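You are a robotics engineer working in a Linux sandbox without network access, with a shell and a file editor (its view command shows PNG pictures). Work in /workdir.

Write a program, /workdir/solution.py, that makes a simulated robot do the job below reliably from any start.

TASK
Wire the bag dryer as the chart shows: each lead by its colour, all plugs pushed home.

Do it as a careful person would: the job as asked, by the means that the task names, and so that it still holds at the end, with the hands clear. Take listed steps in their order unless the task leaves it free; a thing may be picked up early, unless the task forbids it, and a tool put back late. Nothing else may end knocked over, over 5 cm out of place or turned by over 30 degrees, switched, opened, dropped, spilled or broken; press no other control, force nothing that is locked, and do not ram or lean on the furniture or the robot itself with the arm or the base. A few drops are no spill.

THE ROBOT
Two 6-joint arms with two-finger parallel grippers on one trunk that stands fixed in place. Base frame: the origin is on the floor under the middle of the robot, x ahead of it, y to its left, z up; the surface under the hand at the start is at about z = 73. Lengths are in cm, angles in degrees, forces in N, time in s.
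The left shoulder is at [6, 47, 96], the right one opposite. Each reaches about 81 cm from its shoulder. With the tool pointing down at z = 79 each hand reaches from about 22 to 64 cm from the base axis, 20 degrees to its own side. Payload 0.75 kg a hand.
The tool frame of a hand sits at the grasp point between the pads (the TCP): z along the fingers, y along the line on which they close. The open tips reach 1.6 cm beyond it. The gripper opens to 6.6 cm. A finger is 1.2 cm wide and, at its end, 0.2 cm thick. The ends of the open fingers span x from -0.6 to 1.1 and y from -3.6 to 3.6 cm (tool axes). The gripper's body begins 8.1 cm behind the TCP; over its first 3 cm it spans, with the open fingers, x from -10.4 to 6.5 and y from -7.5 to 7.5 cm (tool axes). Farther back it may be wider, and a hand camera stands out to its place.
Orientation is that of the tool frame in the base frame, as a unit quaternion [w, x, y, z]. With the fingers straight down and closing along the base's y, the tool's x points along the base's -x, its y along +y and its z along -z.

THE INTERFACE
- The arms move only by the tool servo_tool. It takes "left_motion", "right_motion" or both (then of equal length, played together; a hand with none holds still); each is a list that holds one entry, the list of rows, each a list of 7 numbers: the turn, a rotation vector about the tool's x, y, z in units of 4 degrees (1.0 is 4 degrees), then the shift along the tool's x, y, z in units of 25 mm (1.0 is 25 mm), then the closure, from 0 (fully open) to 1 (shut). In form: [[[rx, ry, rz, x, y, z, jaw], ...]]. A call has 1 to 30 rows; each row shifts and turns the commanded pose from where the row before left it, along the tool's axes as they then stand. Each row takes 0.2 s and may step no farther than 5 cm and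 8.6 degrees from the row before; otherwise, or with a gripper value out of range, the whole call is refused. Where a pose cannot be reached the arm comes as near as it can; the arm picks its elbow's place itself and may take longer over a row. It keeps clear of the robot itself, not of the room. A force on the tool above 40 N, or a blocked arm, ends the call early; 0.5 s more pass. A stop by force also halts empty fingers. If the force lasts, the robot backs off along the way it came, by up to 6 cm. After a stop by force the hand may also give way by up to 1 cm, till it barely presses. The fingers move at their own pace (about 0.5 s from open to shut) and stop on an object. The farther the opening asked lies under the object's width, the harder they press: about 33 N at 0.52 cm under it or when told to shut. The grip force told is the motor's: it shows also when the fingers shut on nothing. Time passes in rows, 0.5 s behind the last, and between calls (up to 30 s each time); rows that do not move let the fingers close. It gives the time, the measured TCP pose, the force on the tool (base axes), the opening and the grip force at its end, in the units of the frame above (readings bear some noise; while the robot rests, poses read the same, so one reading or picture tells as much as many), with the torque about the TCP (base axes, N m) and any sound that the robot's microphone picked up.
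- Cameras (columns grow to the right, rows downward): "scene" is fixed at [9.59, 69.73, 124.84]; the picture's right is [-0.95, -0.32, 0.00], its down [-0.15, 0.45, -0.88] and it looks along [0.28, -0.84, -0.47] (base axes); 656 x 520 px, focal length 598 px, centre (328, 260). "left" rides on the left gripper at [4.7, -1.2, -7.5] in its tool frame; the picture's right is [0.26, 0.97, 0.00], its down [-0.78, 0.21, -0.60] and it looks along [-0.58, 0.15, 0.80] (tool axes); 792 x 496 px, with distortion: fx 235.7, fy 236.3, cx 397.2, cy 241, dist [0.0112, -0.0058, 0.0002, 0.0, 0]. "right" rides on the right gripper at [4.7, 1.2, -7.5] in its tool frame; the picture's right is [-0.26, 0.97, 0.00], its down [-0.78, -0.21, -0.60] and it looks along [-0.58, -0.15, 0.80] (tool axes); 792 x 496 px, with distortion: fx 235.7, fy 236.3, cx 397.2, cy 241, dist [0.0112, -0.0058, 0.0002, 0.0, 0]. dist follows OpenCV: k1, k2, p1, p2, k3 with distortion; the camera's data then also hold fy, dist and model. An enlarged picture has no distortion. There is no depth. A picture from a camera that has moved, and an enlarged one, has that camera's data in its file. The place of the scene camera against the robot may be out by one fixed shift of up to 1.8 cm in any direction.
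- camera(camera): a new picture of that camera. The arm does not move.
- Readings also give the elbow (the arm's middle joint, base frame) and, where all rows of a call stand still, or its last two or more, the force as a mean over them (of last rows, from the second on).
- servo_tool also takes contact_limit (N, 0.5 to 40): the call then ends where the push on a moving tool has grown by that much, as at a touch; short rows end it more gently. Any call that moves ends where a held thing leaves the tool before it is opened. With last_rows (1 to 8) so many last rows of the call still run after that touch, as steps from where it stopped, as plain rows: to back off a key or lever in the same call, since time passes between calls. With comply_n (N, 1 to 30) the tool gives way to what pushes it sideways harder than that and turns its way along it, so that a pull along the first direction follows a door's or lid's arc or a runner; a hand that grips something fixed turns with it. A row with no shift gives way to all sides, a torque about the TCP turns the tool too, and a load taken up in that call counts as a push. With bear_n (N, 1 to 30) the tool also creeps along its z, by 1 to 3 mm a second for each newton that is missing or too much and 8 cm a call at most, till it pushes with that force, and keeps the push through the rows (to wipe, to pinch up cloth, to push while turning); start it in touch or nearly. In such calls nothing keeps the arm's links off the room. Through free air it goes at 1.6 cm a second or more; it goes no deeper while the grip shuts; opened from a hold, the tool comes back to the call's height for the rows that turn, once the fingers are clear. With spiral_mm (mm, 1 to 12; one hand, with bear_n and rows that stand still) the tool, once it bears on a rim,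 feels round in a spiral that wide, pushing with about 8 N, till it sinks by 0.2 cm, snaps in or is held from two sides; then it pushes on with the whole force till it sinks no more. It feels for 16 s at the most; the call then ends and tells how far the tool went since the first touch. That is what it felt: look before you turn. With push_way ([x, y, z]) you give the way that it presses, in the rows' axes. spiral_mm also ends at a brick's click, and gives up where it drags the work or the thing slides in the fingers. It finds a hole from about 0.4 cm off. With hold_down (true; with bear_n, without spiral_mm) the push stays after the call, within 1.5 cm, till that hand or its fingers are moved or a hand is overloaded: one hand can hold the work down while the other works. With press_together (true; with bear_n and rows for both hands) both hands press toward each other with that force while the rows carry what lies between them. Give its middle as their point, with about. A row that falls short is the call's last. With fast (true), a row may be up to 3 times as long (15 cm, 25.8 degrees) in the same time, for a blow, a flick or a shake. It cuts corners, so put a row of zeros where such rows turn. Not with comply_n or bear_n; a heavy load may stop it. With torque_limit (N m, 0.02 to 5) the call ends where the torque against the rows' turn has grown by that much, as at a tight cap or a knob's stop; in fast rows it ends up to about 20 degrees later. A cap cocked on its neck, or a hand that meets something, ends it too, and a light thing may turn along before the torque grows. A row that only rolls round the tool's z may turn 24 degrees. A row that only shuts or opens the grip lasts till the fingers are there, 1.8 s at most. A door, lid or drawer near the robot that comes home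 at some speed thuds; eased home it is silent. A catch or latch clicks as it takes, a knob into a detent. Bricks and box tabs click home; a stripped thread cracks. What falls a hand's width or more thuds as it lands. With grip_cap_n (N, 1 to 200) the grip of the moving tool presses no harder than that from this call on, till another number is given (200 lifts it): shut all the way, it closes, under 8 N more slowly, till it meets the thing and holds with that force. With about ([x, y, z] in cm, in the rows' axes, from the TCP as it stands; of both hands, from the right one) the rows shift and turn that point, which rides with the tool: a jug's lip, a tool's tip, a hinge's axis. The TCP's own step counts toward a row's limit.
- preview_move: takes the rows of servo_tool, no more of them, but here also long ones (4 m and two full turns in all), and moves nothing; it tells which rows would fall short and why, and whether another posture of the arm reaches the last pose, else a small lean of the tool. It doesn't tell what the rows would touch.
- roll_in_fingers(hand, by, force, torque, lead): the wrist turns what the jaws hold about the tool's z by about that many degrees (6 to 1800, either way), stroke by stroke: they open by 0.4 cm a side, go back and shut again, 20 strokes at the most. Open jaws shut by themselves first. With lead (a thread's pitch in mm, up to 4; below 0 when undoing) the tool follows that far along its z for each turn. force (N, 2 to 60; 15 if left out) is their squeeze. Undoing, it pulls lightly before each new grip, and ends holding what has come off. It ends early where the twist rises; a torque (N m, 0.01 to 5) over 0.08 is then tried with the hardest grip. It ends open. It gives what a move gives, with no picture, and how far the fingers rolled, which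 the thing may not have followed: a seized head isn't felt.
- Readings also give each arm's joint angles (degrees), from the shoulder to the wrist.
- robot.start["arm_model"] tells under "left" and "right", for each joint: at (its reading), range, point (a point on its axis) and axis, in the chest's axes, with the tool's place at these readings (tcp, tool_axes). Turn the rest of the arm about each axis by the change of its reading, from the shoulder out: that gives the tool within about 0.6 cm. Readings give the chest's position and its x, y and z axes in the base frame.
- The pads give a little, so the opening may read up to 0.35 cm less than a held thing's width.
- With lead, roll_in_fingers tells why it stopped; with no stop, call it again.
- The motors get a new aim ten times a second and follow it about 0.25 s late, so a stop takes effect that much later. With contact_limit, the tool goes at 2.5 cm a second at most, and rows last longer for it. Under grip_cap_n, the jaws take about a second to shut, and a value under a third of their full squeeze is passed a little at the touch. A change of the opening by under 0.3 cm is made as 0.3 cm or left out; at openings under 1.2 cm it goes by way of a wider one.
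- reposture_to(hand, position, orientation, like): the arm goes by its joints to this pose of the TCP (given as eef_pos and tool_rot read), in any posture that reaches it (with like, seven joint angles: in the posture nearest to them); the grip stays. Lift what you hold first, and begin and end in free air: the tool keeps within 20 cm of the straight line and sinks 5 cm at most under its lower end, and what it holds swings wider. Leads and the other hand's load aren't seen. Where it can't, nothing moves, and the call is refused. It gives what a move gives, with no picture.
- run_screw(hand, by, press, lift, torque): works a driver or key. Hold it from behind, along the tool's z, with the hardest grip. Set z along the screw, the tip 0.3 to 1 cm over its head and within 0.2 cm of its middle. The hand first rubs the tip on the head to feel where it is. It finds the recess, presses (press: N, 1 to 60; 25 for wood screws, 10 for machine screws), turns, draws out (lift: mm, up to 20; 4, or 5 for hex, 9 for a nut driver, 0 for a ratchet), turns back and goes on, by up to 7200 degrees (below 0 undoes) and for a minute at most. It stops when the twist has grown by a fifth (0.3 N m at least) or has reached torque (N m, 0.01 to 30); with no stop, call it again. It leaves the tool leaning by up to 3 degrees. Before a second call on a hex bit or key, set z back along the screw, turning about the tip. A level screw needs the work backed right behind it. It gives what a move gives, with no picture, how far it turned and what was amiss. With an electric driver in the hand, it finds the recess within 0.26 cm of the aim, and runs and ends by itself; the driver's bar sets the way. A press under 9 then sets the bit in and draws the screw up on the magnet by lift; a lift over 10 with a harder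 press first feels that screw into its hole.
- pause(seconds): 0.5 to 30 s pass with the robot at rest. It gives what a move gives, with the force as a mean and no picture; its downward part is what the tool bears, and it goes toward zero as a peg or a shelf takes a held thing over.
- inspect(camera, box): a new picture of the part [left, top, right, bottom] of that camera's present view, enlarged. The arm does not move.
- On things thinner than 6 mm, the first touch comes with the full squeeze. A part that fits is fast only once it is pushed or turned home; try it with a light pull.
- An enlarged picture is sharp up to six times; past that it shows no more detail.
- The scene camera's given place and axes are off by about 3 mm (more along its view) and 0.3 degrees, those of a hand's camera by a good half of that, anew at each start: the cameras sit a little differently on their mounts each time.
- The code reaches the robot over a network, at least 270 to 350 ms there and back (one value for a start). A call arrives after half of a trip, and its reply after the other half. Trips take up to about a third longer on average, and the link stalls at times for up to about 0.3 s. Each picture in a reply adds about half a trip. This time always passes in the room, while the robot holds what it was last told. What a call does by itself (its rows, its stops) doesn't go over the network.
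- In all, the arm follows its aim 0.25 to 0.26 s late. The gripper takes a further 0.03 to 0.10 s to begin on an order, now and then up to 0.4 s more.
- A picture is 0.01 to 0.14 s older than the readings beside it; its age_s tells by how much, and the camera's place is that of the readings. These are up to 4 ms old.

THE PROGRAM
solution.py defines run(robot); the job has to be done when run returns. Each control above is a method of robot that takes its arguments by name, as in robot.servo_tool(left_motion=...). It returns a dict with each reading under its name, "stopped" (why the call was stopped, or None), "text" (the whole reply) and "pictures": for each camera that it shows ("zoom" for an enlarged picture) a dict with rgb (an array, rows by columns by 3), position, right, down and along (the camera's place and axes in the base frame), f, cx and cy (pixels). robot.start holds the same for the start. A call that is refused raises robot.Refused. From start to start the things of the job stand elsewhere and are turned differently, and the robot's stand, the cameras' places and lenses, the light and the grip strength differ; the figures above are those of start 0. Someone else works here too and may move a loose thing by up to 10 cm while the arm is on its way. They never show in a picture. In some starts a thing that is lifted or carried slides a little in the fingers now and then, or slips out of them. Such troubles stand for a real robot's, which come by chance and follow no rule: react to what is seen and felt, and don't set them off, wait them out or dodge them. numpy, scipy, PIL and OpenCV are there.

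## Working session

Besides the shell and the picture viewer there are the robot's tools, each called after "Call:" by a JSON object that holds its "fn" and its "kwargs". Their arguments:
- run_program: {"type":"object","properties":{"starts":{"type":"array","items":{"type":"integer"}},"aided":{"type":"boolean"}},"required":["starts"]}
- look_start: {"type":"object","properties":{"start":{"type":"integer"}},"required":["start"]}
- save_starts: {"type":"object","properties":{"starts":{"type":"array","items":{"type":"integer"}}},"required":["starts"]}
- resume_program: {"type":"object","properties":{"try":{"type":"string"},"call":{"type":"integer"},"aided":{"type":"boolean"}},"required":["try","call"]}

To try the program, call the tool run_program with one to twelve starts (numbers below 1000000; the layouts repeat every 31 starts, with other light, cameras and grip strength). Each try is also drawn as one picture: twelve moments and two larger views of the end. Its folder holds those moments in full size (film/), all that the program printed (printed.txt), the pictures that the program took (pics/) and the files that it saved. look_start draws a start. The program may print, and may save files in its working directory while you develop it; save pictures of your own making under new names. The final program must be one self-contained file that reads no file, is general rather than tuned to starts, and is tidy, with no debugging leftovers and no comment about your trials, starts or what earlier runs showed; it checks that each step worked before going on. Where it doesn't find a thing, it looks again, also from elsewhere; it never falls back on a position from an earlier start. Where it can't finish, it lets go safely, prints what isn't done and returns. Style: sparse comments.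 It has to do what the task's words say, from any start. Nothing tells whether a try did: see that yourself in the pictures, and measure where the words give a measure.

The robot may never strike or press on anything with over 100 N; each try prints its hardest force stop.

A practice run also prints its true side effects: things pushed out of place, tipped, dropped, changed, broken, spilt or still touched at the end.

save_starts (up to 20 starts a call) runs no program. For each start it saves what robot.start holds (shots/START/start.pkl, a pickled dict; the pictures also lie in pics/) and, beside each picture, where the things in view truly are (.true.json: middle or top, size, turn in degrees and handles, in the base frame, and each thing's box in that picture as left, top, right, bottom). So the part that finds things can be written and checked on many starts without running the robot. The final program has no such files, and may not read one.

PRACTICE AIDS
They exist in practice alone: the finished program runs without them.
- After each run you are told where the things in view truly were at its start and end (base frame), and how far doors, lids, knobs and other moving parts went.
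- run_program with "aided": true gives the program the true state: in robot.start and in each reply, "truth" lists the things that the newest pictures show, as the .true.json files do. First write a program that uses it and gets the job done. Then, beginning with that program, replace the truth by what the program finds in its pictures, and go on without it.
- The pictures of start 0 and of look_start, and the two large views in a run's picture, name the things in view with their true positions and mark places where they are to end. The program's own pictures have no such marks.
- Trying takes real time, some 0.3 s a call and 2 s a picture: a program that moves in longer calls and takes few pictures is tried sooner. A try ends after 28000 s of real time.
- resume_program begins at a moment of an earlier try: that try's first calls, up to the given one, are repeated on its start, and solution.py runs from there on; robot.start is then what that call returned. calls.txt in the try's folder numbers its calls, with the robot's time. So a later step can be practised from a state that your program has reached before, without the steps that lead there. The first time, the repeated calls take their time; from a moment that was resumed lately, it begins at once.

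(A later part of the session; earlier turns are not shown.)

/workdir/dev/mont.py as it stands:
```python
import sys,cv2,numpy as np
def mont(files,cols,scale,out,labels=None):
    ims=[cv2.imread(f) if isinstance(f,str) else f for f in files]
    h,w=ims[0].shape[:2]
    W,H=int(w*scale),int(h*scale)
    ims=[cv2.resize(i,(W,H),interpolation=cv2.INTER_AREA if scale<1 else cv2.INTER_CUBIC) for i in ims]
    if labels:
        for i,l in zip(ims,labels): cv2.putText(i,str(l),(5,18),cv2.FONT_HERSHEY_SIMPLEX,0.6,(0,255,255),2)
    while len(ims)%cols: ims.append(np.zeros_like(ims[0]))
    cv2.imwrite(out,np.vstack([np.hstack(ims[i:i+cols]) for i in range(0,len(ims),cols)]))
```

```bash
cd /workdir; cmp solution.py dev/old/final_v6.py && echo same; wc -l solution.py; ls runs | tail -14; for s in 680011 409273 860023; do echo == $s; cat runs/028_start$s/printed.txt; ls runs/028_start$s/pics | grep -c png; done; cat dev/pv.py
```

```text
same
1480 solution.py
027_start81372
027_start903059
028_start129955
028_start135683
028_start214607
028_start221854
028_start344371
028_start409273
028_start600122
028_start611243
028_start621773
028_start680011
028_start723770
028_start860023
== 680011
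blue plug for 4: the plug is not where it was
blue plug for 4: the plug is not where it was
blue plug for 4: the plug is not where it was
blue plug for 4: the plug is not where it was
All plugs are home.
142
== 409273
white plug for 2: the fingers do not get down beside the lead
white plug for 2: the fingers do not get down beside the lead
All plugs are home.
135
== 860023
All plugs are home.
99
import sys,cv2,glob
from mont import mont
ims=[];names=[]
for w in sys.argv[1].split(','):
    run,s,n=w.split(':'); f=glob.glob(f'/workdir/runs/{int(run):03d}_start{s}/pics/{int(n):03d}_*.png')[0]
    ims.append(cv2.resize(cv2.imread(f)[::-1,::-1].copy(),(792,496))); names.append(f'{s}:{n}')
mont(ims,int(sys.argv[2]),float(sys.argv[3]),'/workdir/dev/m1.png',names)
```

```bash
cd /workdir; ls runs/028_start680011; ls runs/028_start680011/film; ls runs/028_start680011/pics | grep png | tr '\n' ' '; echo; grep -n "not where it was" -B25 -A8 solution.py | head -120
```

```text
calls.txt
film
film.png
pics
printed.txt
solution.py
00_0s.png
01_40s.png
02_64s.png
03_104s.png
04_156s.png
05_196s.png
06_272s.png
07_336s.png
08_464s.png
09_642s.png
10_716s.png
11_806s.png
000_left.png 000_right.png 000_scene.png 004_left.png 006_left.png 009_left.png 014_right.png 017_right.png 019_right.png 024_left.png 028_right.png 031_right.png 033_right.png 034_zoom.png 041_right.png 042_zoom.png 061_right.png 062_zoom.png 066_right.png 069_right.png 070_zoom.png 076_right.png 077_zoom.png 098_right.png 099_zoom.png 103_right.png 106_left.png 109_left.png 110_zoom.png 117_left.png 118_zoom.png 136_left.png 137_zoom.png 140_left.png 143_left.png 144_zoom.png 150_left.png 151_zoom.png 164_left.png 165_zoom.png 187_left.png 188_zoom.png 191_left.png 195_right.png 196_zoom.png 211_right.png 214_left.png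 216_left.png 217_zoom.png 228_left.png 231_left.png 233_left.png 234_zoom.png 241_left.png 243_zoom.png 253_left.png 254_zoom.png 277_left.png 278_zoom.png 281_left.png 283_left.png 286_left.png 287_zoom.png 292_left.png 293_zoom.png 308_left.png 309_zoom.png 312_left.png 316_right.png 319_left.png 320_zoom.png 326_left.png 327_zoom.png 346_left.png 347_zoom.png 350_left.png 352_left.png 353_zoom.png 356_left.png 357_zoom.png 364_right.png 366_right.png 368_right.png 370_right.png 373_left.png 374_zoom.png 381_right.png 383_right.png 385_right.png 388_left.png 389_zoom.png 396_right.png 398_right.png 400_right.png 402_right.png 404_right.png 408_left.png 409_zoom.png 415_right.png 417_right.png 419_right.png 421_right.png 425_left.png 428_right.png 443_left.png 446_right.png 447_zoom.png 451_left.png 452_zoom.png 465_left.png 468_right.png 469_zoom.png 473_left.png 474_zoom.png 485_left.png 488_right.png 489_zoom.png 493_left.png 494_zoom.png 508_left.png 511_right.png 512_zoom.png 520_right.png 521_zoom.png 538_right.png 539_zoom.png 542_right.png 543_zoom.png 545_right.png 546_zoom.png 548_right.png 549_zoom.png 552_left.png 553_zoom.png 555_left.png 556_zoom.png 559_left.png 560_zoom.png 562_left.png 563_zoom.png 565_left.png 566_zoom.png 
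1125-
1126-    def hover(self, hand, socket, bend, grasp):
1127-        """Stands over the plug and measures it; gives how near another lead comes, or None if it needs a new plan."""
1128-        colour, planned = self.colour[socket], level(self.plugs[socket])
1129-        self.use(hand)
1130-        for _ in range(3):
1131-            due = self.plugs.pop(socket)
1132-            if not self.travel(hand, shift(z=3.5) @ level(due) @ grasp, bend, WIDE_OPENING):
1133-                raise Trouble('the hand does not get to the plug')
1134-            wide = hand.look()
1135-            hand.fix(wide)
1136-            view = Overview(wide, hand.camera())
1137-            seen, _ = fit_plug(wide, colour, inv(view.camera) @ due, (6, 6, 12, 1, 1, 0.5), 0.8)
1138-            plug, share = self.measure(hand, colour, view.camera @ seen, (3, 3, 3, 0.4, 0.3, 0.4),
1139-                                       (np.eye(4), turned(180) @ shift(LENGTH)), enough=0.95)
1140-            plugs = [plug] if share > 0.55 else self.loose(view, colour, view.plugs(colour))
1141-            plugs = [plug for plug in plugs if distance(plug, due)[0] < 6]
1142-            if not plugs:
1143-                break
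1144-            plug = self.plugs[socket] = raised(plugs[0], 0, LYING_Z - 0.08)
1145-            if (np.array(distance(level(plug), planned)) > (3, 35)).any():
1146-                return None
1147-            if share > 0.55 and (np.array(distance(level(plug), level(due))) < (1.2, 15)).all():
1148-                room = map_at(room_for(colour, view.masks), body_line(plug)).min()
1149-                return room
1150:        raise Trouble('the plug is not where it was')
1151-
1152-    def grasp(self, hand, plug, grasp, room, widths=(0.9, 1.45)):
1153-        """Takes hold of the plug, above any cord that lies close beside it; gives its pose in the tool's frame."""
1154-        self.riders.clear()
1155-        hand.opening = WIDE_OPENING if room > 2.2 else NARROW_OPENING
1156-        goal = shift(z=0.35 if room < 1.5 and plug[2, 3] < LYING_Z + 0.2 else 0) @ level(plug) @ grasp
1157-        hand.settle(shift(z=1.4) @ goal, TIPS, (0.3, 0.2, 0.4), 3)
1158-        hand.settle(goal, TIPS, (0.2, 0.25, 0.1), 4)
--
1179-        """The first two poses on the plug's way up from the bench."""
1180-        plug = hand.pose() @ held
1181-        back = min(0, -3.2 - plug[0, 3])
1182-        way = (toward[:3, 3] - plug[:3, 3]) / 4
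1183-        return shift(back / 2, 0, 1.3) @ plug, raised(shift(way[0], way[1]) @ plug, -3.2, height)
1184-
1185-    def let_go(self, hand):
1186-        hand.grip(max(2.5, hand.reading('grip_width') + 0.8))
1187-        hand.drive(hand.nearby(shift(z=1.5) @ hand.pose() @ shift(z=-2.5)), pace=1, rest=1)
1188-
1189-    def put_back(self, hand):
1190-        """After trouble: takes a plug that is still held back to where it lay, and lets go."""
1191-        if hand.holds() and distance(hand.pose(), self.origin)[0] > 1.5:
1192-            way = (raised(hand.pose(), -6, 0), raised(hand.pose(), -6, CARRY_Z + 1),
1193-                   raised(self.origin, 0, CARRY_Z + 1), shift(z=0.2) @ self.origin)
1194-            postures = [joints for joints in map(hand.solve, way) if joints is not None]
1195-            hand.drive(*postures or [hand.joints], pace=1.2, rest=1)
1196-        if hand.pose()[2, 3] < SAFE_Z - 2:
1197-            self.let_go(hand)
1198-
1199-    def draw_out(self, socket):
1200-        """Takes the cord where it lies free, and pulls the plug, which the fingers cannot get at, to that place."""
1201-        self.pulls[socket] += 1
1202-        colour, view = self.colour[socket], self.look_down(self.plugs[socket])
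1203-        if not view or socket not in self.plugs:
1204:            raise Trouble('the plug is not where it was')
1205-        plug, room, options = self.plugs.pop(socket), room_for(colour, view.masks), []
1206-        cords = [view.cord(colour, plug @ about_middle(turned(turn)), 26) for turn in (0, -15, 15, -35, 35)]
1207-        for spot in max(([spot for spot in cord if view.shows(colour, spot[:3, 3])] for cord in cords), key=len):
1208-            gap = map_at(room, carry(spot, [(x, 0, 0) for x in (-1, 0, 1)])).min()
1209-            if gap > 1.2:
1210-                way, far = -spot[:3, 0] - (0.5, 0, 0), distance(spot, plug)[0]
1211-                pull = shift(*way / norm(way) * np.clip(far, 5, 15))
1212-                spot = shift(z=CORD_Z - spot[2, 3]) @ spot @ shift(1.5)
```

```bash
cd /workdir; cut -c1-170 runs/028_start680011/calls.txt | awk 'NR<=5'; wc -l runs/028_start680011/calls.txt; ls runs/028_start680011/*.png runs/028_start409273/*.png
```

```text
1 2.9 s servo_tool
2 5.9 s servo_tool
3 6.2 s camera
4 10.2 s servo_tool
5 10.5 s camera
515 runs/028_start680011/calls.txt
runs/028_start409273/film.png
runs/028_start680011/film.png
```

View /workdir/runs/028_start680011/film.png

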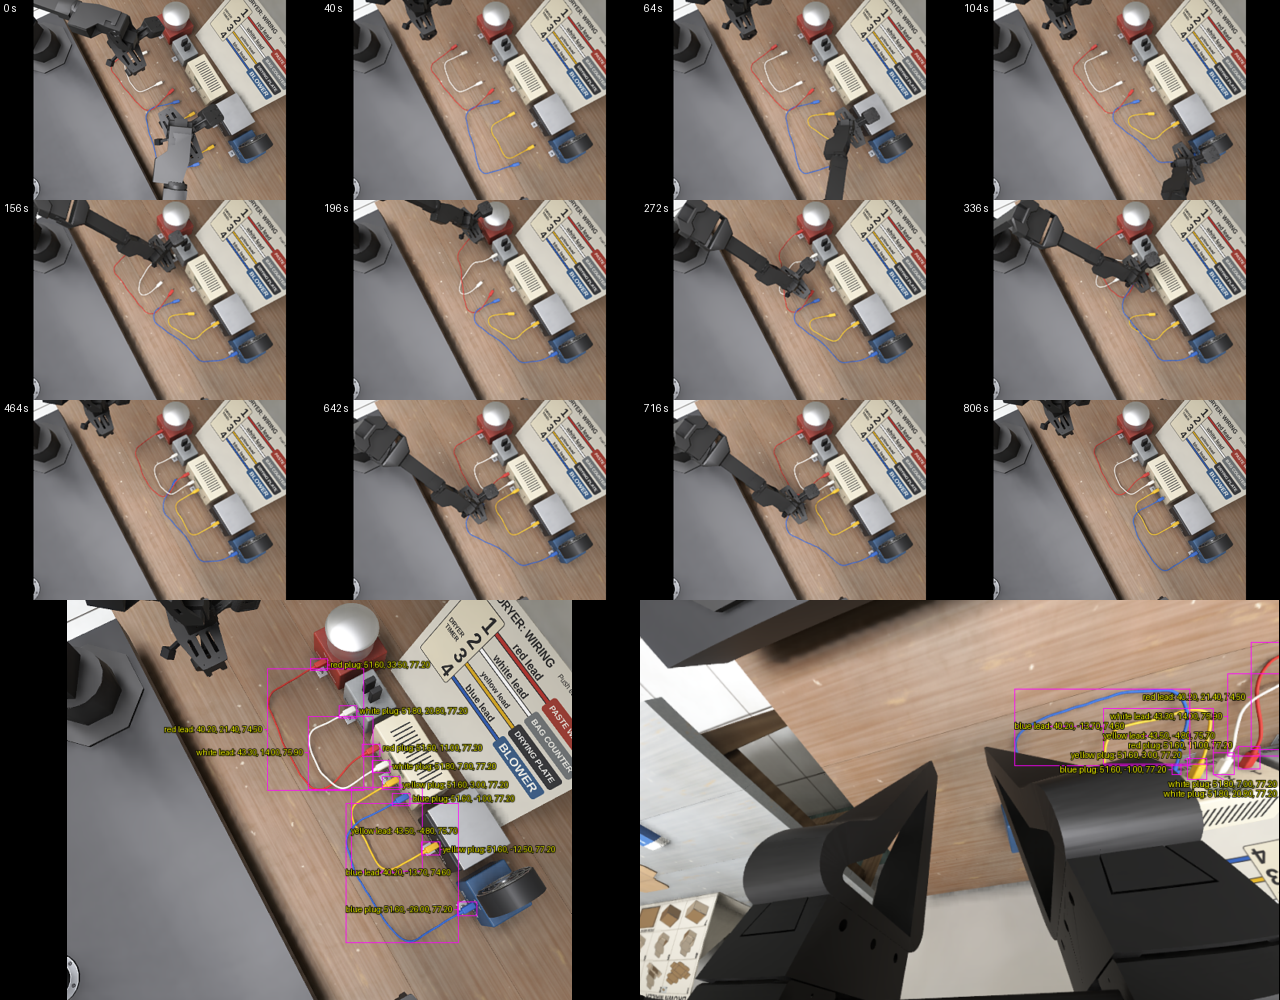

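```bash
cd /workdir/dev; python3 pv.py 28:680011:350,28:680011:356,28:680011:364,28:680011:373,28:680011:388,28:680011:408,28:680011:425,28:680011:428,28:680011:443 3 0.66
```

```text
(no output)
```

View /workdir/dev/m1.png

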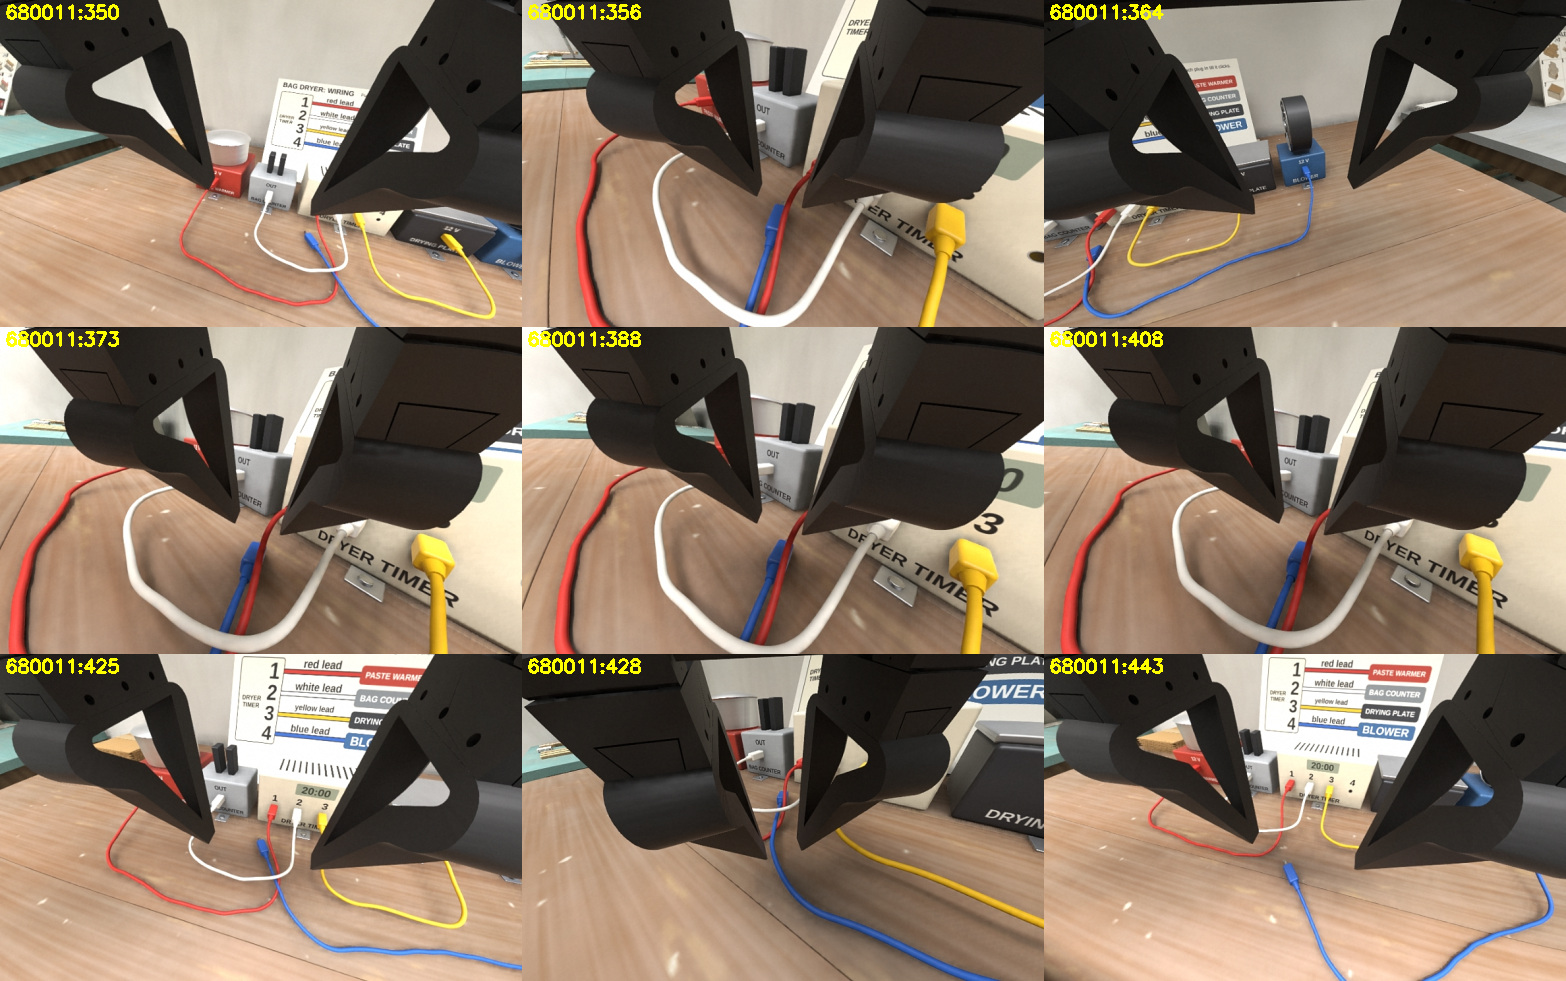

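```bash
cd /workdir; ls runs/028_start409273/pics | grep png | tr '\n' ' '; echo; ls runs/028_start860023/pics | grep png | tail -22 | tr '\n' ' '
```

```text
000_left.png 000_right.png 000_scene.png 004_left.png 005_zoom.png 008_left.png 009_zoom.png 011_left.png 017_right.png 018_zoom.png 021_right.png 022_zoom.png 025_right.png 026_zoom.png 030_right.png 034_left.png 038_right.png 041_right.png 044_right.png 045_zoom.png 054_right.png 055_zoom.png 073_right.png 074_zoom.png 078_right.png 081_right.png 082_zoom.png 088_right.png 089_zoom.png 106_right.png 107_zoom.png 111_right.png 114_right.png 116_right.png 117_zoom.png 128_right.png 129_zoom.png 142_right.png 143_zoom.png 156_right.png 157_zoom.png 168_right.png 169_zoom.png 188_right.png 189_zoom.png 192_right.png 194_right.png 196_right.png 199_right.png 212_right.png 214_right.png 216_right.png 217_zoom.png 221_right.png 222_zoom.png 225_right.png 229_left.png 240_right.png 242_right.png 244_right.png 245_zoom.png 252_right.png 253_zoom.png 270_right.png 271_zoom.png 275_right.png 278_left.png 282_left.png 283_zoom.png 291_left.png 292_zoom.png 307_left.png 308_zoom.png 313_left.png 318_left.png 319_zoom.png 324_left.png 325_zoom.png 343_left.png 344_zoom.png 350_left.png 352_left.png 353_zoom.png 364_left.png 367_left.png 368_zoom.png 379_left.png 381_left.png 383_left.png 384_zoom.png 387_left.png 389_zoom.png 400_left.png 402_left.png 404_left.png 405_zoom.png 411_left.png 412_zoom.png 429_left.png 430_zoom.png 433_left.png 435_left.png 436_zoom.png 439_left.png 440_zoom.png 443_left.png 445_left.png 455_left.png 457_left.png 458_zoom.png 461_left.png 462_zoom.png 472_left.png 475_left.png 476_zoom.png 481_left.png 482_zoom.png 498_left.png 499_zoom.png 503_left.png 504_zoom.png 506_left.png 507_zoom.png 509_left.png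 510_zoom.png 512_left.png 513_zoom.png 516_right.png 517_zoom.png 519_right.png 520_zoom.png 522_right.png 523_zoom.png 525_right.png 526_zoom.png 
336_left.png 337_zoom.png 342_left.png 343_zoom.png 358_left.png 359_zoom.png 364_left.png 365_zoom.png 370_left.png 371_zoom.png 373_left.png 374_zoom.png 376_left.png 377_zoom.png 379_left.png 380_zoom.png 382_left.png 383_zoom.png 386_right.png 387_zoom.png 390_right.png 391_zoom.png 
```

View /workdir/runs/028_start409273/film.png

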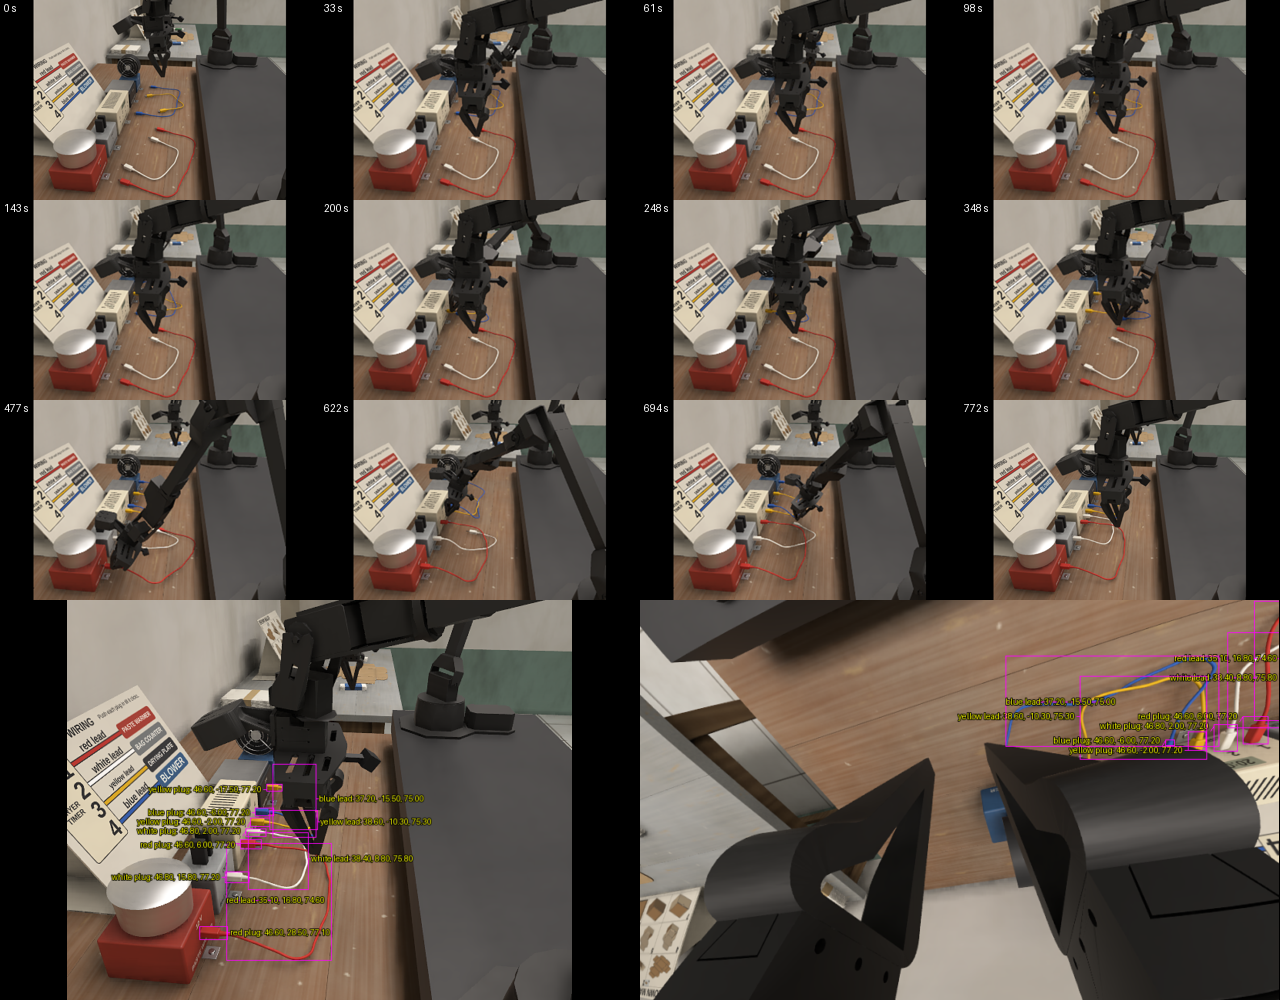

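```bash
cd /workdir/dev; python3 pv.py 28:409273:352,28:409273:367,28:409273:383,28:409273:387,28:409273:435,28:409273:439,28:409273:443,28:409273:457,28:409273:461,28:409273:472,28:409273:475,28:409273:481 4 0.5; cp m1.png m2.png; python3 pv.py 28:860023:371,28:860023:374,28:860023:377,28:860023:380,28:860023:383,28:860023:387,28:860023:391,28:860023:365 4 0.5; sed -n 1152,1178p ../solution.py
```

```text
    def grasp(self, hand, plug, grasp, room, widths=(0.9, 1.45)):
        """Takes hold of the plug, above any cord that lies close beside it; gives its pose in the tool's frame."""
        self.riders.clear()
        hand.opening = WIDE_OPENING if room > 2.2 else NARROW_OPENING
        goal = shift(z=0.35 if room < 1.5 and plug[2, 3] < LYING_Z + 0.2 else 0) @ level(plug) @ grasp
        hand.settle(shift(z=1.4) @ goal, TIPS, (0.3, 0.2, 0.4), 3)
        hand.settle(goal, TIPS, (0.2, 0.25, 0.1), 4)
        miss = (carry(hand.pose(), TIPS) - carry(goal, TIPS)) @ level(plug)[:3, :3]
        if (abs(miss) > (0.5, 0.6, 0.35)).any():
            raise Trouble('the fingers do not get down beside the lead')
        self.origin = hand.pose()
        held = inv(self.origin) @ level(plug) @ turned(0, np.clip(angles(plug)[1], -6, 6))
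        width = hand.grip(0)
        if not widths[0] < width < widths[1]:
            raise Trouble(f'the fingers shut to {width:.1f} cm')
        return shift(y=-carry(held, (-1.5, 0, 0))[1]) @ held

    def convey(self, hand, held, *places):
        """Carries the held plug through these poses."""
        postures = [hand.solve(place @ inv(held)) for place in places]
        if any(joints is None for joints in postures):
            raise Trouble('the way is out of reach')
        stopped = hand.drive(*postures, pace=1.2, rest=1)
        if stopped or not hand.holds():
            raise Trouble(stopped or 'the plug has slipped out')

    def lift(self, hand, held, toward, height):
```

View /workdir/dev/m2.png

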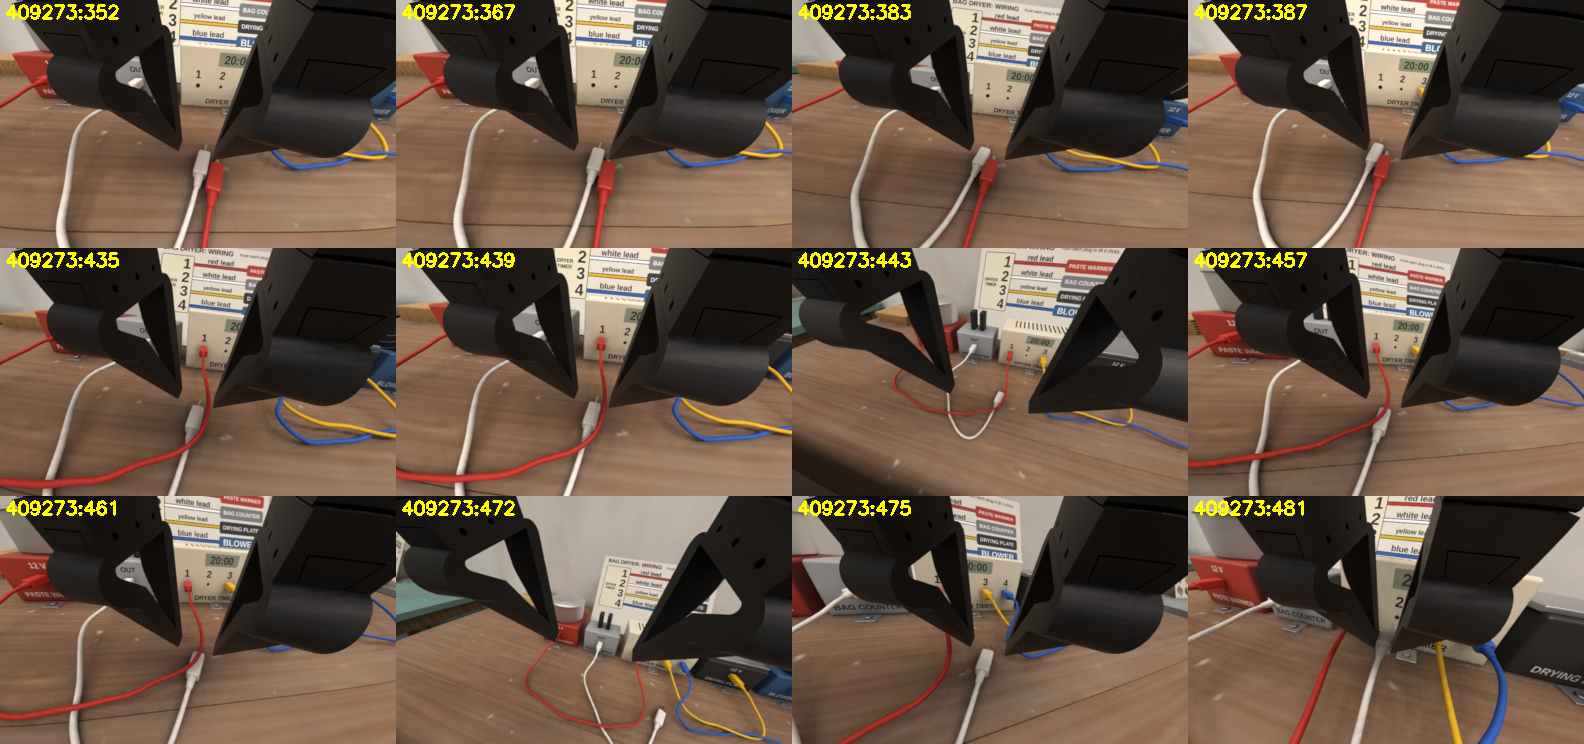

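View /workdir/dev/m1.png

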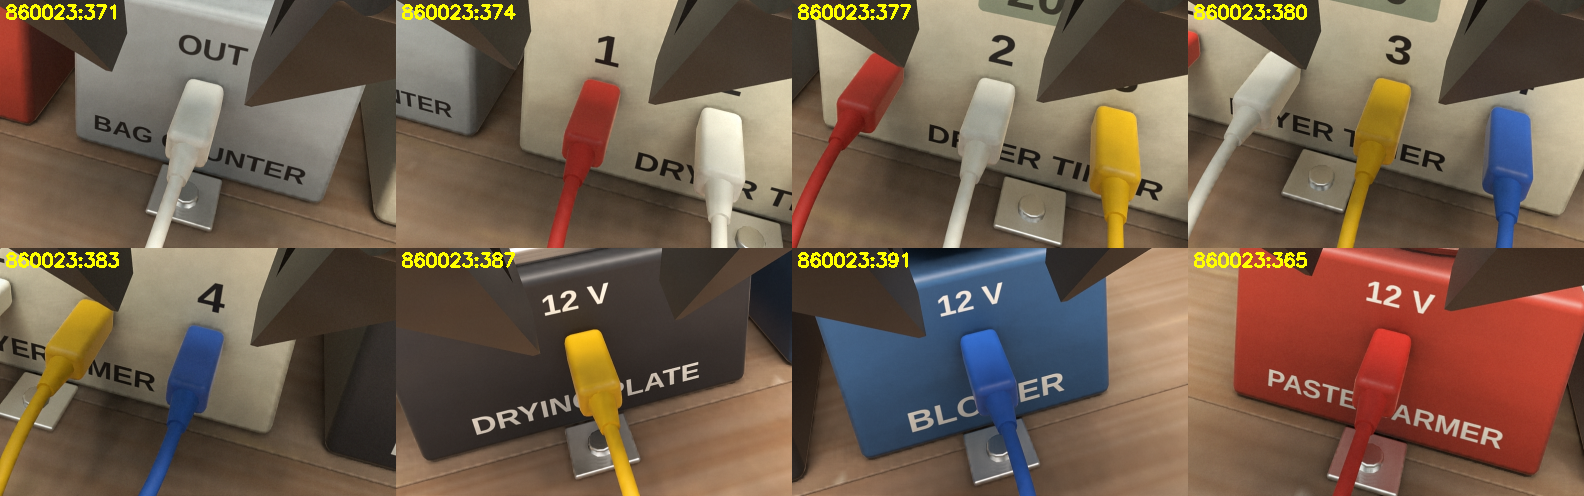

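Call:
{"fn": "run_program", "kwargs": {"starts": [587405,754356,94768,604303,91555,659777,240198]}}

```text
start 587405: the program ran to its end; ended at 531 s after 371 calls; force stops 0; side effects: none; picture: runs/029_start587405/film.png
truly, at the start (base frame, cm): red lead middle [28.8, 16.4, 73.2]; red plug middle [41.2, 3.7, 73.6], turned -88.0 degrees; red plug middle [39.2, 30.6, 73.6], turned -86.0 degrees; white lead middle [25.3, 14.7, 73.6]; white plug middle [34.8, 9.0, 73.6], turned -77.0 degrees; white plug middle [32.6, 23.5, 73.6], turned -80.0 degrees; yellow lead middle [29.1, -17.2, 73.3]; yellow plug middle [35.2, -7.6, 73.6], turned -76.0 degrees; yellow plug middle [39.0, -22.7, 73.6], turned -76.0 degrees; blue lead middle [27.2, -12.0, 73.2]; blue plug middle [43.1, -4.5, 73.6], turned -115.0 degrees; blue plug middle [31.9, -29.0, 73.6], turned -115.0 degrees
truly, at the end (base frame, cm): red lead middle [35.0, 16.9, 74.6]; red plug middle [46.6, 6.0, 77.2], turned -90.0 degrees; red plug middle [46.6, 28.5, 77.2], turned -90.0 degrees; white lead middle [38.3, 8.9, 76.0]; white plug middle [46.8, 2.0, 77.2], turned -90.0 degrees; white plug middle [46.8, 15.8, 77.2], turned -90.0 degrees; yellow lead middle [38.4, -9.8, 76.0]; yellow plug middle [46.6, -2.0, 77.2], turned -90.0 degrees; yellow plug middle [46.6, -17.5, 77.2], turned -90.0 degrees; blue lead middle [35.3, -18.2, 74.5]; blue plug middle [46.6, -6.0, 77.2], turned -90.0 degrees; blue plug middle [46.6, -31.0, 77.2], turned -90.0 degrees
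All plugs are home.

start 754356: the program ran to its end; ended at 619 s after 410 calls; force stops 0; side effects: none; picture: runs/029_start754356/film.png
truly, at the start (base frame, cm): red lead middle [29.7, 12.9, 73.2]; red plug middle [41.4, -0.3, 73.6], turned -88.0 degrees; red plug middle [40.6, 26.7, 73.6], turned -88.0 degrees; white lead middle [32.8, 12.7, 73.3]; white plug middle [40.6, 4.4, 73.6], turned -94.0 degrees; white plug middle [41.7, 19.9, 73.6], turned -94.0 degrees; yellow lead middle [33.1, -15.0, 73.4]; yellow plug middle [38.7, -5.1, 73.6], turned -72.0 degrees; yellow plug middle [43.2, -19.9, 73.6], turned -73.0 degrees; blue lead middle [30.8, -27.0, 73.2]; blue plug middle [36.3, -10.2, 73.6], turned -68.0 degrees; blue plug middle [46.4, -35.3, 73.6], turned -68.0 degrees
truly, at the end (base frame, cm): red lead middle [40.0, 11.9, 74.6]; red plug middle [51.6, 1.0, 77.2], turned -90.0 degrees; red plug middle [51.6, 23.5, 77.2], turned -90.0 degrees; white lead middle [43.3, 3.9, 76.0]; white plug middle [51.8, -3.0, 77.2], turned -90.0 degrees; white plug middle [51.8, 10.8, 77.2], turned -90.0 degrees; yellow lead middle [44.0, -14.8, 76.2]; yellow plug middle [51.6, -7.0, 77.2], turned -90.0 degrees; yellow plug middle [51.6, -22.5, 77.2], turned -90.0 degrees; blue lead middle [40.2, -23.6, 74.5]; blue plug middle [51.6, -11.0, 77.2], turned -90.0 degrees; blue plug middle [51.6, -36.0, 77.2], turned -90.0 degrees
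All plugs are home.

start 94768: the program ran to its end; ended at 502 s after 342 calls; force stops 0; side effects: none; picture: runs/029_start94768/film.png
truly, at the start (base frame, cm): red lead middle [28.2, 17.6, 73.2]; red plug middle [39.0, 3.6, 73.6], turned -93.0 degrees; red plug middle [39.9, 30.6, 73.6], turned -91.0 degrees; white lead middle [27.8, 14.8, 73.4]; white plug middle [37.3, 9.4, 73.6], turned -73.0 degrees; white plug middle [34.5, 24.6, 73.6], turned -73.0 degrees; yellow lead middle [27.4, -14.3, 73.3]; yellow plug middle [37.3, -8.8, 73.6], turned -104.0 degrees; yellow plug middle [33.6, -23.8, 73.6], turned -104.0 degrees; blue lead middle [24.3, -19.8, 73.2]; blue plug middle [34.0, -5.1, 73.6], turned -83.0 degrees; blue plug middle [37.2, -31.9, 73.6], turned -83.0 degrees
truly, at the end (base frame, cm): red lead middle [35.0, 16.9, 74.6]; red plug middle [46.6, 6.0, 77.2], turned -90.0 degrees; red plug middle [46.6, 28.5, 77.1], turned -90.0 degrees; white lead middle [38.3, 9.0, 76.0]; white plug middle [46.8, 2.0, 77.2], turned -90.0 degrees; white plug middle [46.8, 15.8, 77.2], turned -90.0 degrees; yellow lead middle [38.4, -9.8, 76.0]; yellow plug middle [46.6, -2.0, 77.2], turned -90.0 degrees; yellow plug middle [46.6, -17.5, 77.2], turned -90.0 degrees; blue lead middle [35.3, -18.2, 74.6]; blue plug middle [46.6, -6.0, 77.2], turned -90.0 degrees; blue plug middle [46.6, -31.0, 77.2], turned -90.0 degrees
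All plugs are home.

start 604303: the program ran to its end; ended at 594 s after 404 calls; force stops 0; side effects: none; picture: runs/029_start604303/film.png
truly, at the start (base frame, cm): red lead middle [27.7, 15.8, 73.2]; red plug middle [37.1, 0.8, 73.6], turned -99.0 degrees; red plug middle [40.6, 27.6, 73.6], turned -97.0 degrees; white lead middle [25.7, 11.6, 73.5]; white plug middle [36.1, 6.8, 73.6], turned -74.0 degrees; white plug middle [31.5, 21.3, 73.6], turned -73.0 degrees; yellow lead middle [27.2, -19.6, 73.3]; yellow plug middle [31.3, -9.0, 73.6], turned -63.0 degrees; yellow plug middle [38.1, -22.8, 73.6], turned -64.0 degrees; blue lead middle [29.5, -20.6, 73.3]; blue plug middle [43.2, -8.3, 73.6], turned -101.0 degrees; blue plug middle [37.2, -34.7, 73.6], turned -90.0 degrees; wiring chart middle [71.5, 0.4, 86.3], turned -90.0 degrees
truly, at the end (base frame, cm): red lead middle [35.0, 16.9, 74.7]; red plug middle [46.6, 6.0, 77.2], turned -89.0 degrees; red plug middle [46.6, 28.5, 77.2], turned -90.0 degrees; white lead middle [38.3, 8.9, 76.0]; white plug middle [46.8, 2.0, 77.2], turned -90.0 degrees; white plug middle [46.8, 15.8, 77.2], turned -90.0 degrees; yellow lead middle [38.4, -10.4, 75.8]; yellow plug middle [46.6, -2.0, 77.2], turned -90.0 degrees; yellow plug middle [46.6, -17.5, 77.2], turned -90.0 degrees; blue lead middle [36.8, -15.6, 75.2]; blue plug middle [46.6, -6.0, 77.2], turned -90.0 degrees; blue plug middle [46.6, -31.0, 77.2], turned -90.0 degrees
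All plugs are home.

start 91555: the program ran to its end; ended at 533 s after 324 calls; force stops 0; side effects: none; picture: runs/029_start91555/film.png
truly, at the start (base frame, cm): red lead middle [29.9, 25.9, 73.2]; red plug middle [36.9, 9.8, 73.6], turned -107.0 degrees; red plug middle [44.6, 35.6, 73.6], turned -107.0 degrees; white lead middle [34.6, 21.4, 73.3]; white plug middle [43.8, 14.5, 73.6], turned -85.0 degrees; white plug middle [42.3, 29.9, 73.6], turned -85.0 degrees; yellow lead middle [35.8, -12.8, 73.3]; yellow plug middle [44.0, -4.9, 73.6], turned -89.0 degrees; yellow plug middle [44.1, -20.4, 73.6], turned -89.0 degrees; blue lead middle [31.8, -11.4, 73.2]; blue plug middle [43.1, 2.2, 73.6], turned -90.0 degrees; blue plug middle [43.2, -24.8, 73.6], turned -90.0 degrees
truly, at the end (base frame, cm): red lead middle [40.0, 21.9, 74.7]; red plug middle [51.6, 11.0, 77.2], turned -90.0 degrees; red plug middle [51.5, 33.5, 77.3], turned -90.0 degrees; white lead middle [43.3, 14.0, 76.0]; white plug middle [51.8, 7.0, 77.2], turned -90.0 degrees; white plug middle [51.8, 20.8, 77.2], turned -90.0 degrees; yellow lead middle [43.4, -4.7, 76.0]; yellow plug middle [51.6, 3.0, 77.2], turned -90.0 degrees; yellow plug middle [51.6, -12.5, 77.2], turned -90.0 degrees; blue lead middle [40.3, -13.3, 74.6]; blue plug middle [51.6, -1.0, 77.2], turned -90.0 degrees; blue plug middle [51.6, -26.0, 77.2], turned -90.0 degrees
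All plugs are home.

start 659777: the program ran to its end; ended at 534 s after 348 calls; force stops 0; side effects: none; picture: runs/029_start659777/film.png
truly, at the start (base frame, cm): red lead middle [29.3, 25.6, 73.2]; red plug middle [42.2, 13.7, 73.6], turned -83.0 degrees; red plug middle [38.7, 40.4, 73.6], turned -82.0 degrees; white lead middle [29.0, 26.9, 73.5]; white plug middle [34.4, 18.5, 73.6], turned -94.0 degrees; white plug middle [40.1, 32.2, 73.6], turned -101.0 degrees; yellow lead middle [31.8, -2.5, 73.3]; yellow plug middle [42.2, 1.9, 73.6], turned -110.0 degrees; yellow plug middle [36.9, -12.6, 73.6], turned -110.0 degrees; blue lead middle [28.6, -6.4, 73.2]; blue plug middle [37.5, 8.8, 73.6], turned -80.0 degrees; blue plug middle [42.1, -17.8, 73.6], turned -80.0 degrees; wiring chart middle [71.9, 10.0, 86.3], turned -90.0 degrees
truly, at the end (base frame, cm): red lead middle [35.0, 26.9, 74.7]; red plug middle [46.6, 16.0, 77.2], turned -90.0 degrees; red plug middle [46.6, 38.5, 77.2], turned -90.0 degrees; white lead middle [38.3, 18.9, 76.0]; white plug middle [46.8, 12.0, 77.2], turned -90.0 degrees; white plug middle [46.8, 25.8, 77.2], turned -90.0 degrees; yellow lead middle [38.4, 0.2, 76.0]; yellow plug middle [46.6, 8.0, 77.2], turned -90.0 degrees; yellow plug middle [46.6, -7.5, 77.2], turned -90.0 degrees; blue lead middle [35.3, -8.3, 74.6]; blue plug middle [46.6, 4.0, 77.2], turned -90.0 degrees; blue plug middle [46.5, -21.0, 77.2], turned -90.0 degrees
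All plugs are home.

start 240198: the program ran to its end; ended at 557 s after 348 calls; force stops 0; side effects: none; picture: runs/029_start240198/film.png
truly, at the start (base frame, cm): red lead middle [24.1, 8.8, 73.2]; red plug middle [30.8, -7.6, 73.6], turned -108.0 degrees; red plug middle [39.1, 18.1, 73.6], turned -108.0 degrees; white lead middle [33.1, 0.8, 73.3]; white plug middle [42.9, -5.2, 73.6], turned -79.0 degrees; white plug middle [39.9, 10.0, 73.6], turned -79.0 degrees; yellow lead middle [28.5, -28.5, 73.3]; yellow plug middle [36.3, -20.3, 73.6], turned -87.0 degrees; yellow plug middle [37.1, -35.8, 73.6], turned -87.0 degrees; blue lead middle [28.0, -26.4, 73.2]; blue plug middle [41.7, -15.3, 73.6], turned -101.0 degrees; blue plug middle [36.6, -41.8, 73.6], turned -101.0 degrees; wiring chart middle [71.9, -10.0, 86.3], turned -90.0 degrees
truly, at the end (base frame, cm): red lead middle [35.0, 6.8, 74.6]; red plug middle [46.6, -4.0, 77.2], turned -90.0 degrees; red plug middle [46.6, 18.5, 77.2], turned -90.0 degrees; white lead middle [38.3, -1.1, 75.9]; white plug middle [46.8, -8.0, 77.2], turned -90.0 degrees; white plug middle [46.8, 5.8, 77.2], turned -90.0 degrees; yellow lead middle [38.4, -19.7, 76.0]; yellow plug middle [46.6, -12.0, 77.2], turned -90.0 degrees; yellow plug middle [46.6, -27.5, 77.2], turned -90.0 degrees; blue lead middle [35.2, -28.6, 74.6]; blue plug middle [46.6, -16.0, 77.2], turned -90.0 degrees; blue plug middle [46.6, -41.0, 77.2], turned -90.0 degrees
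All plugs are home.
```

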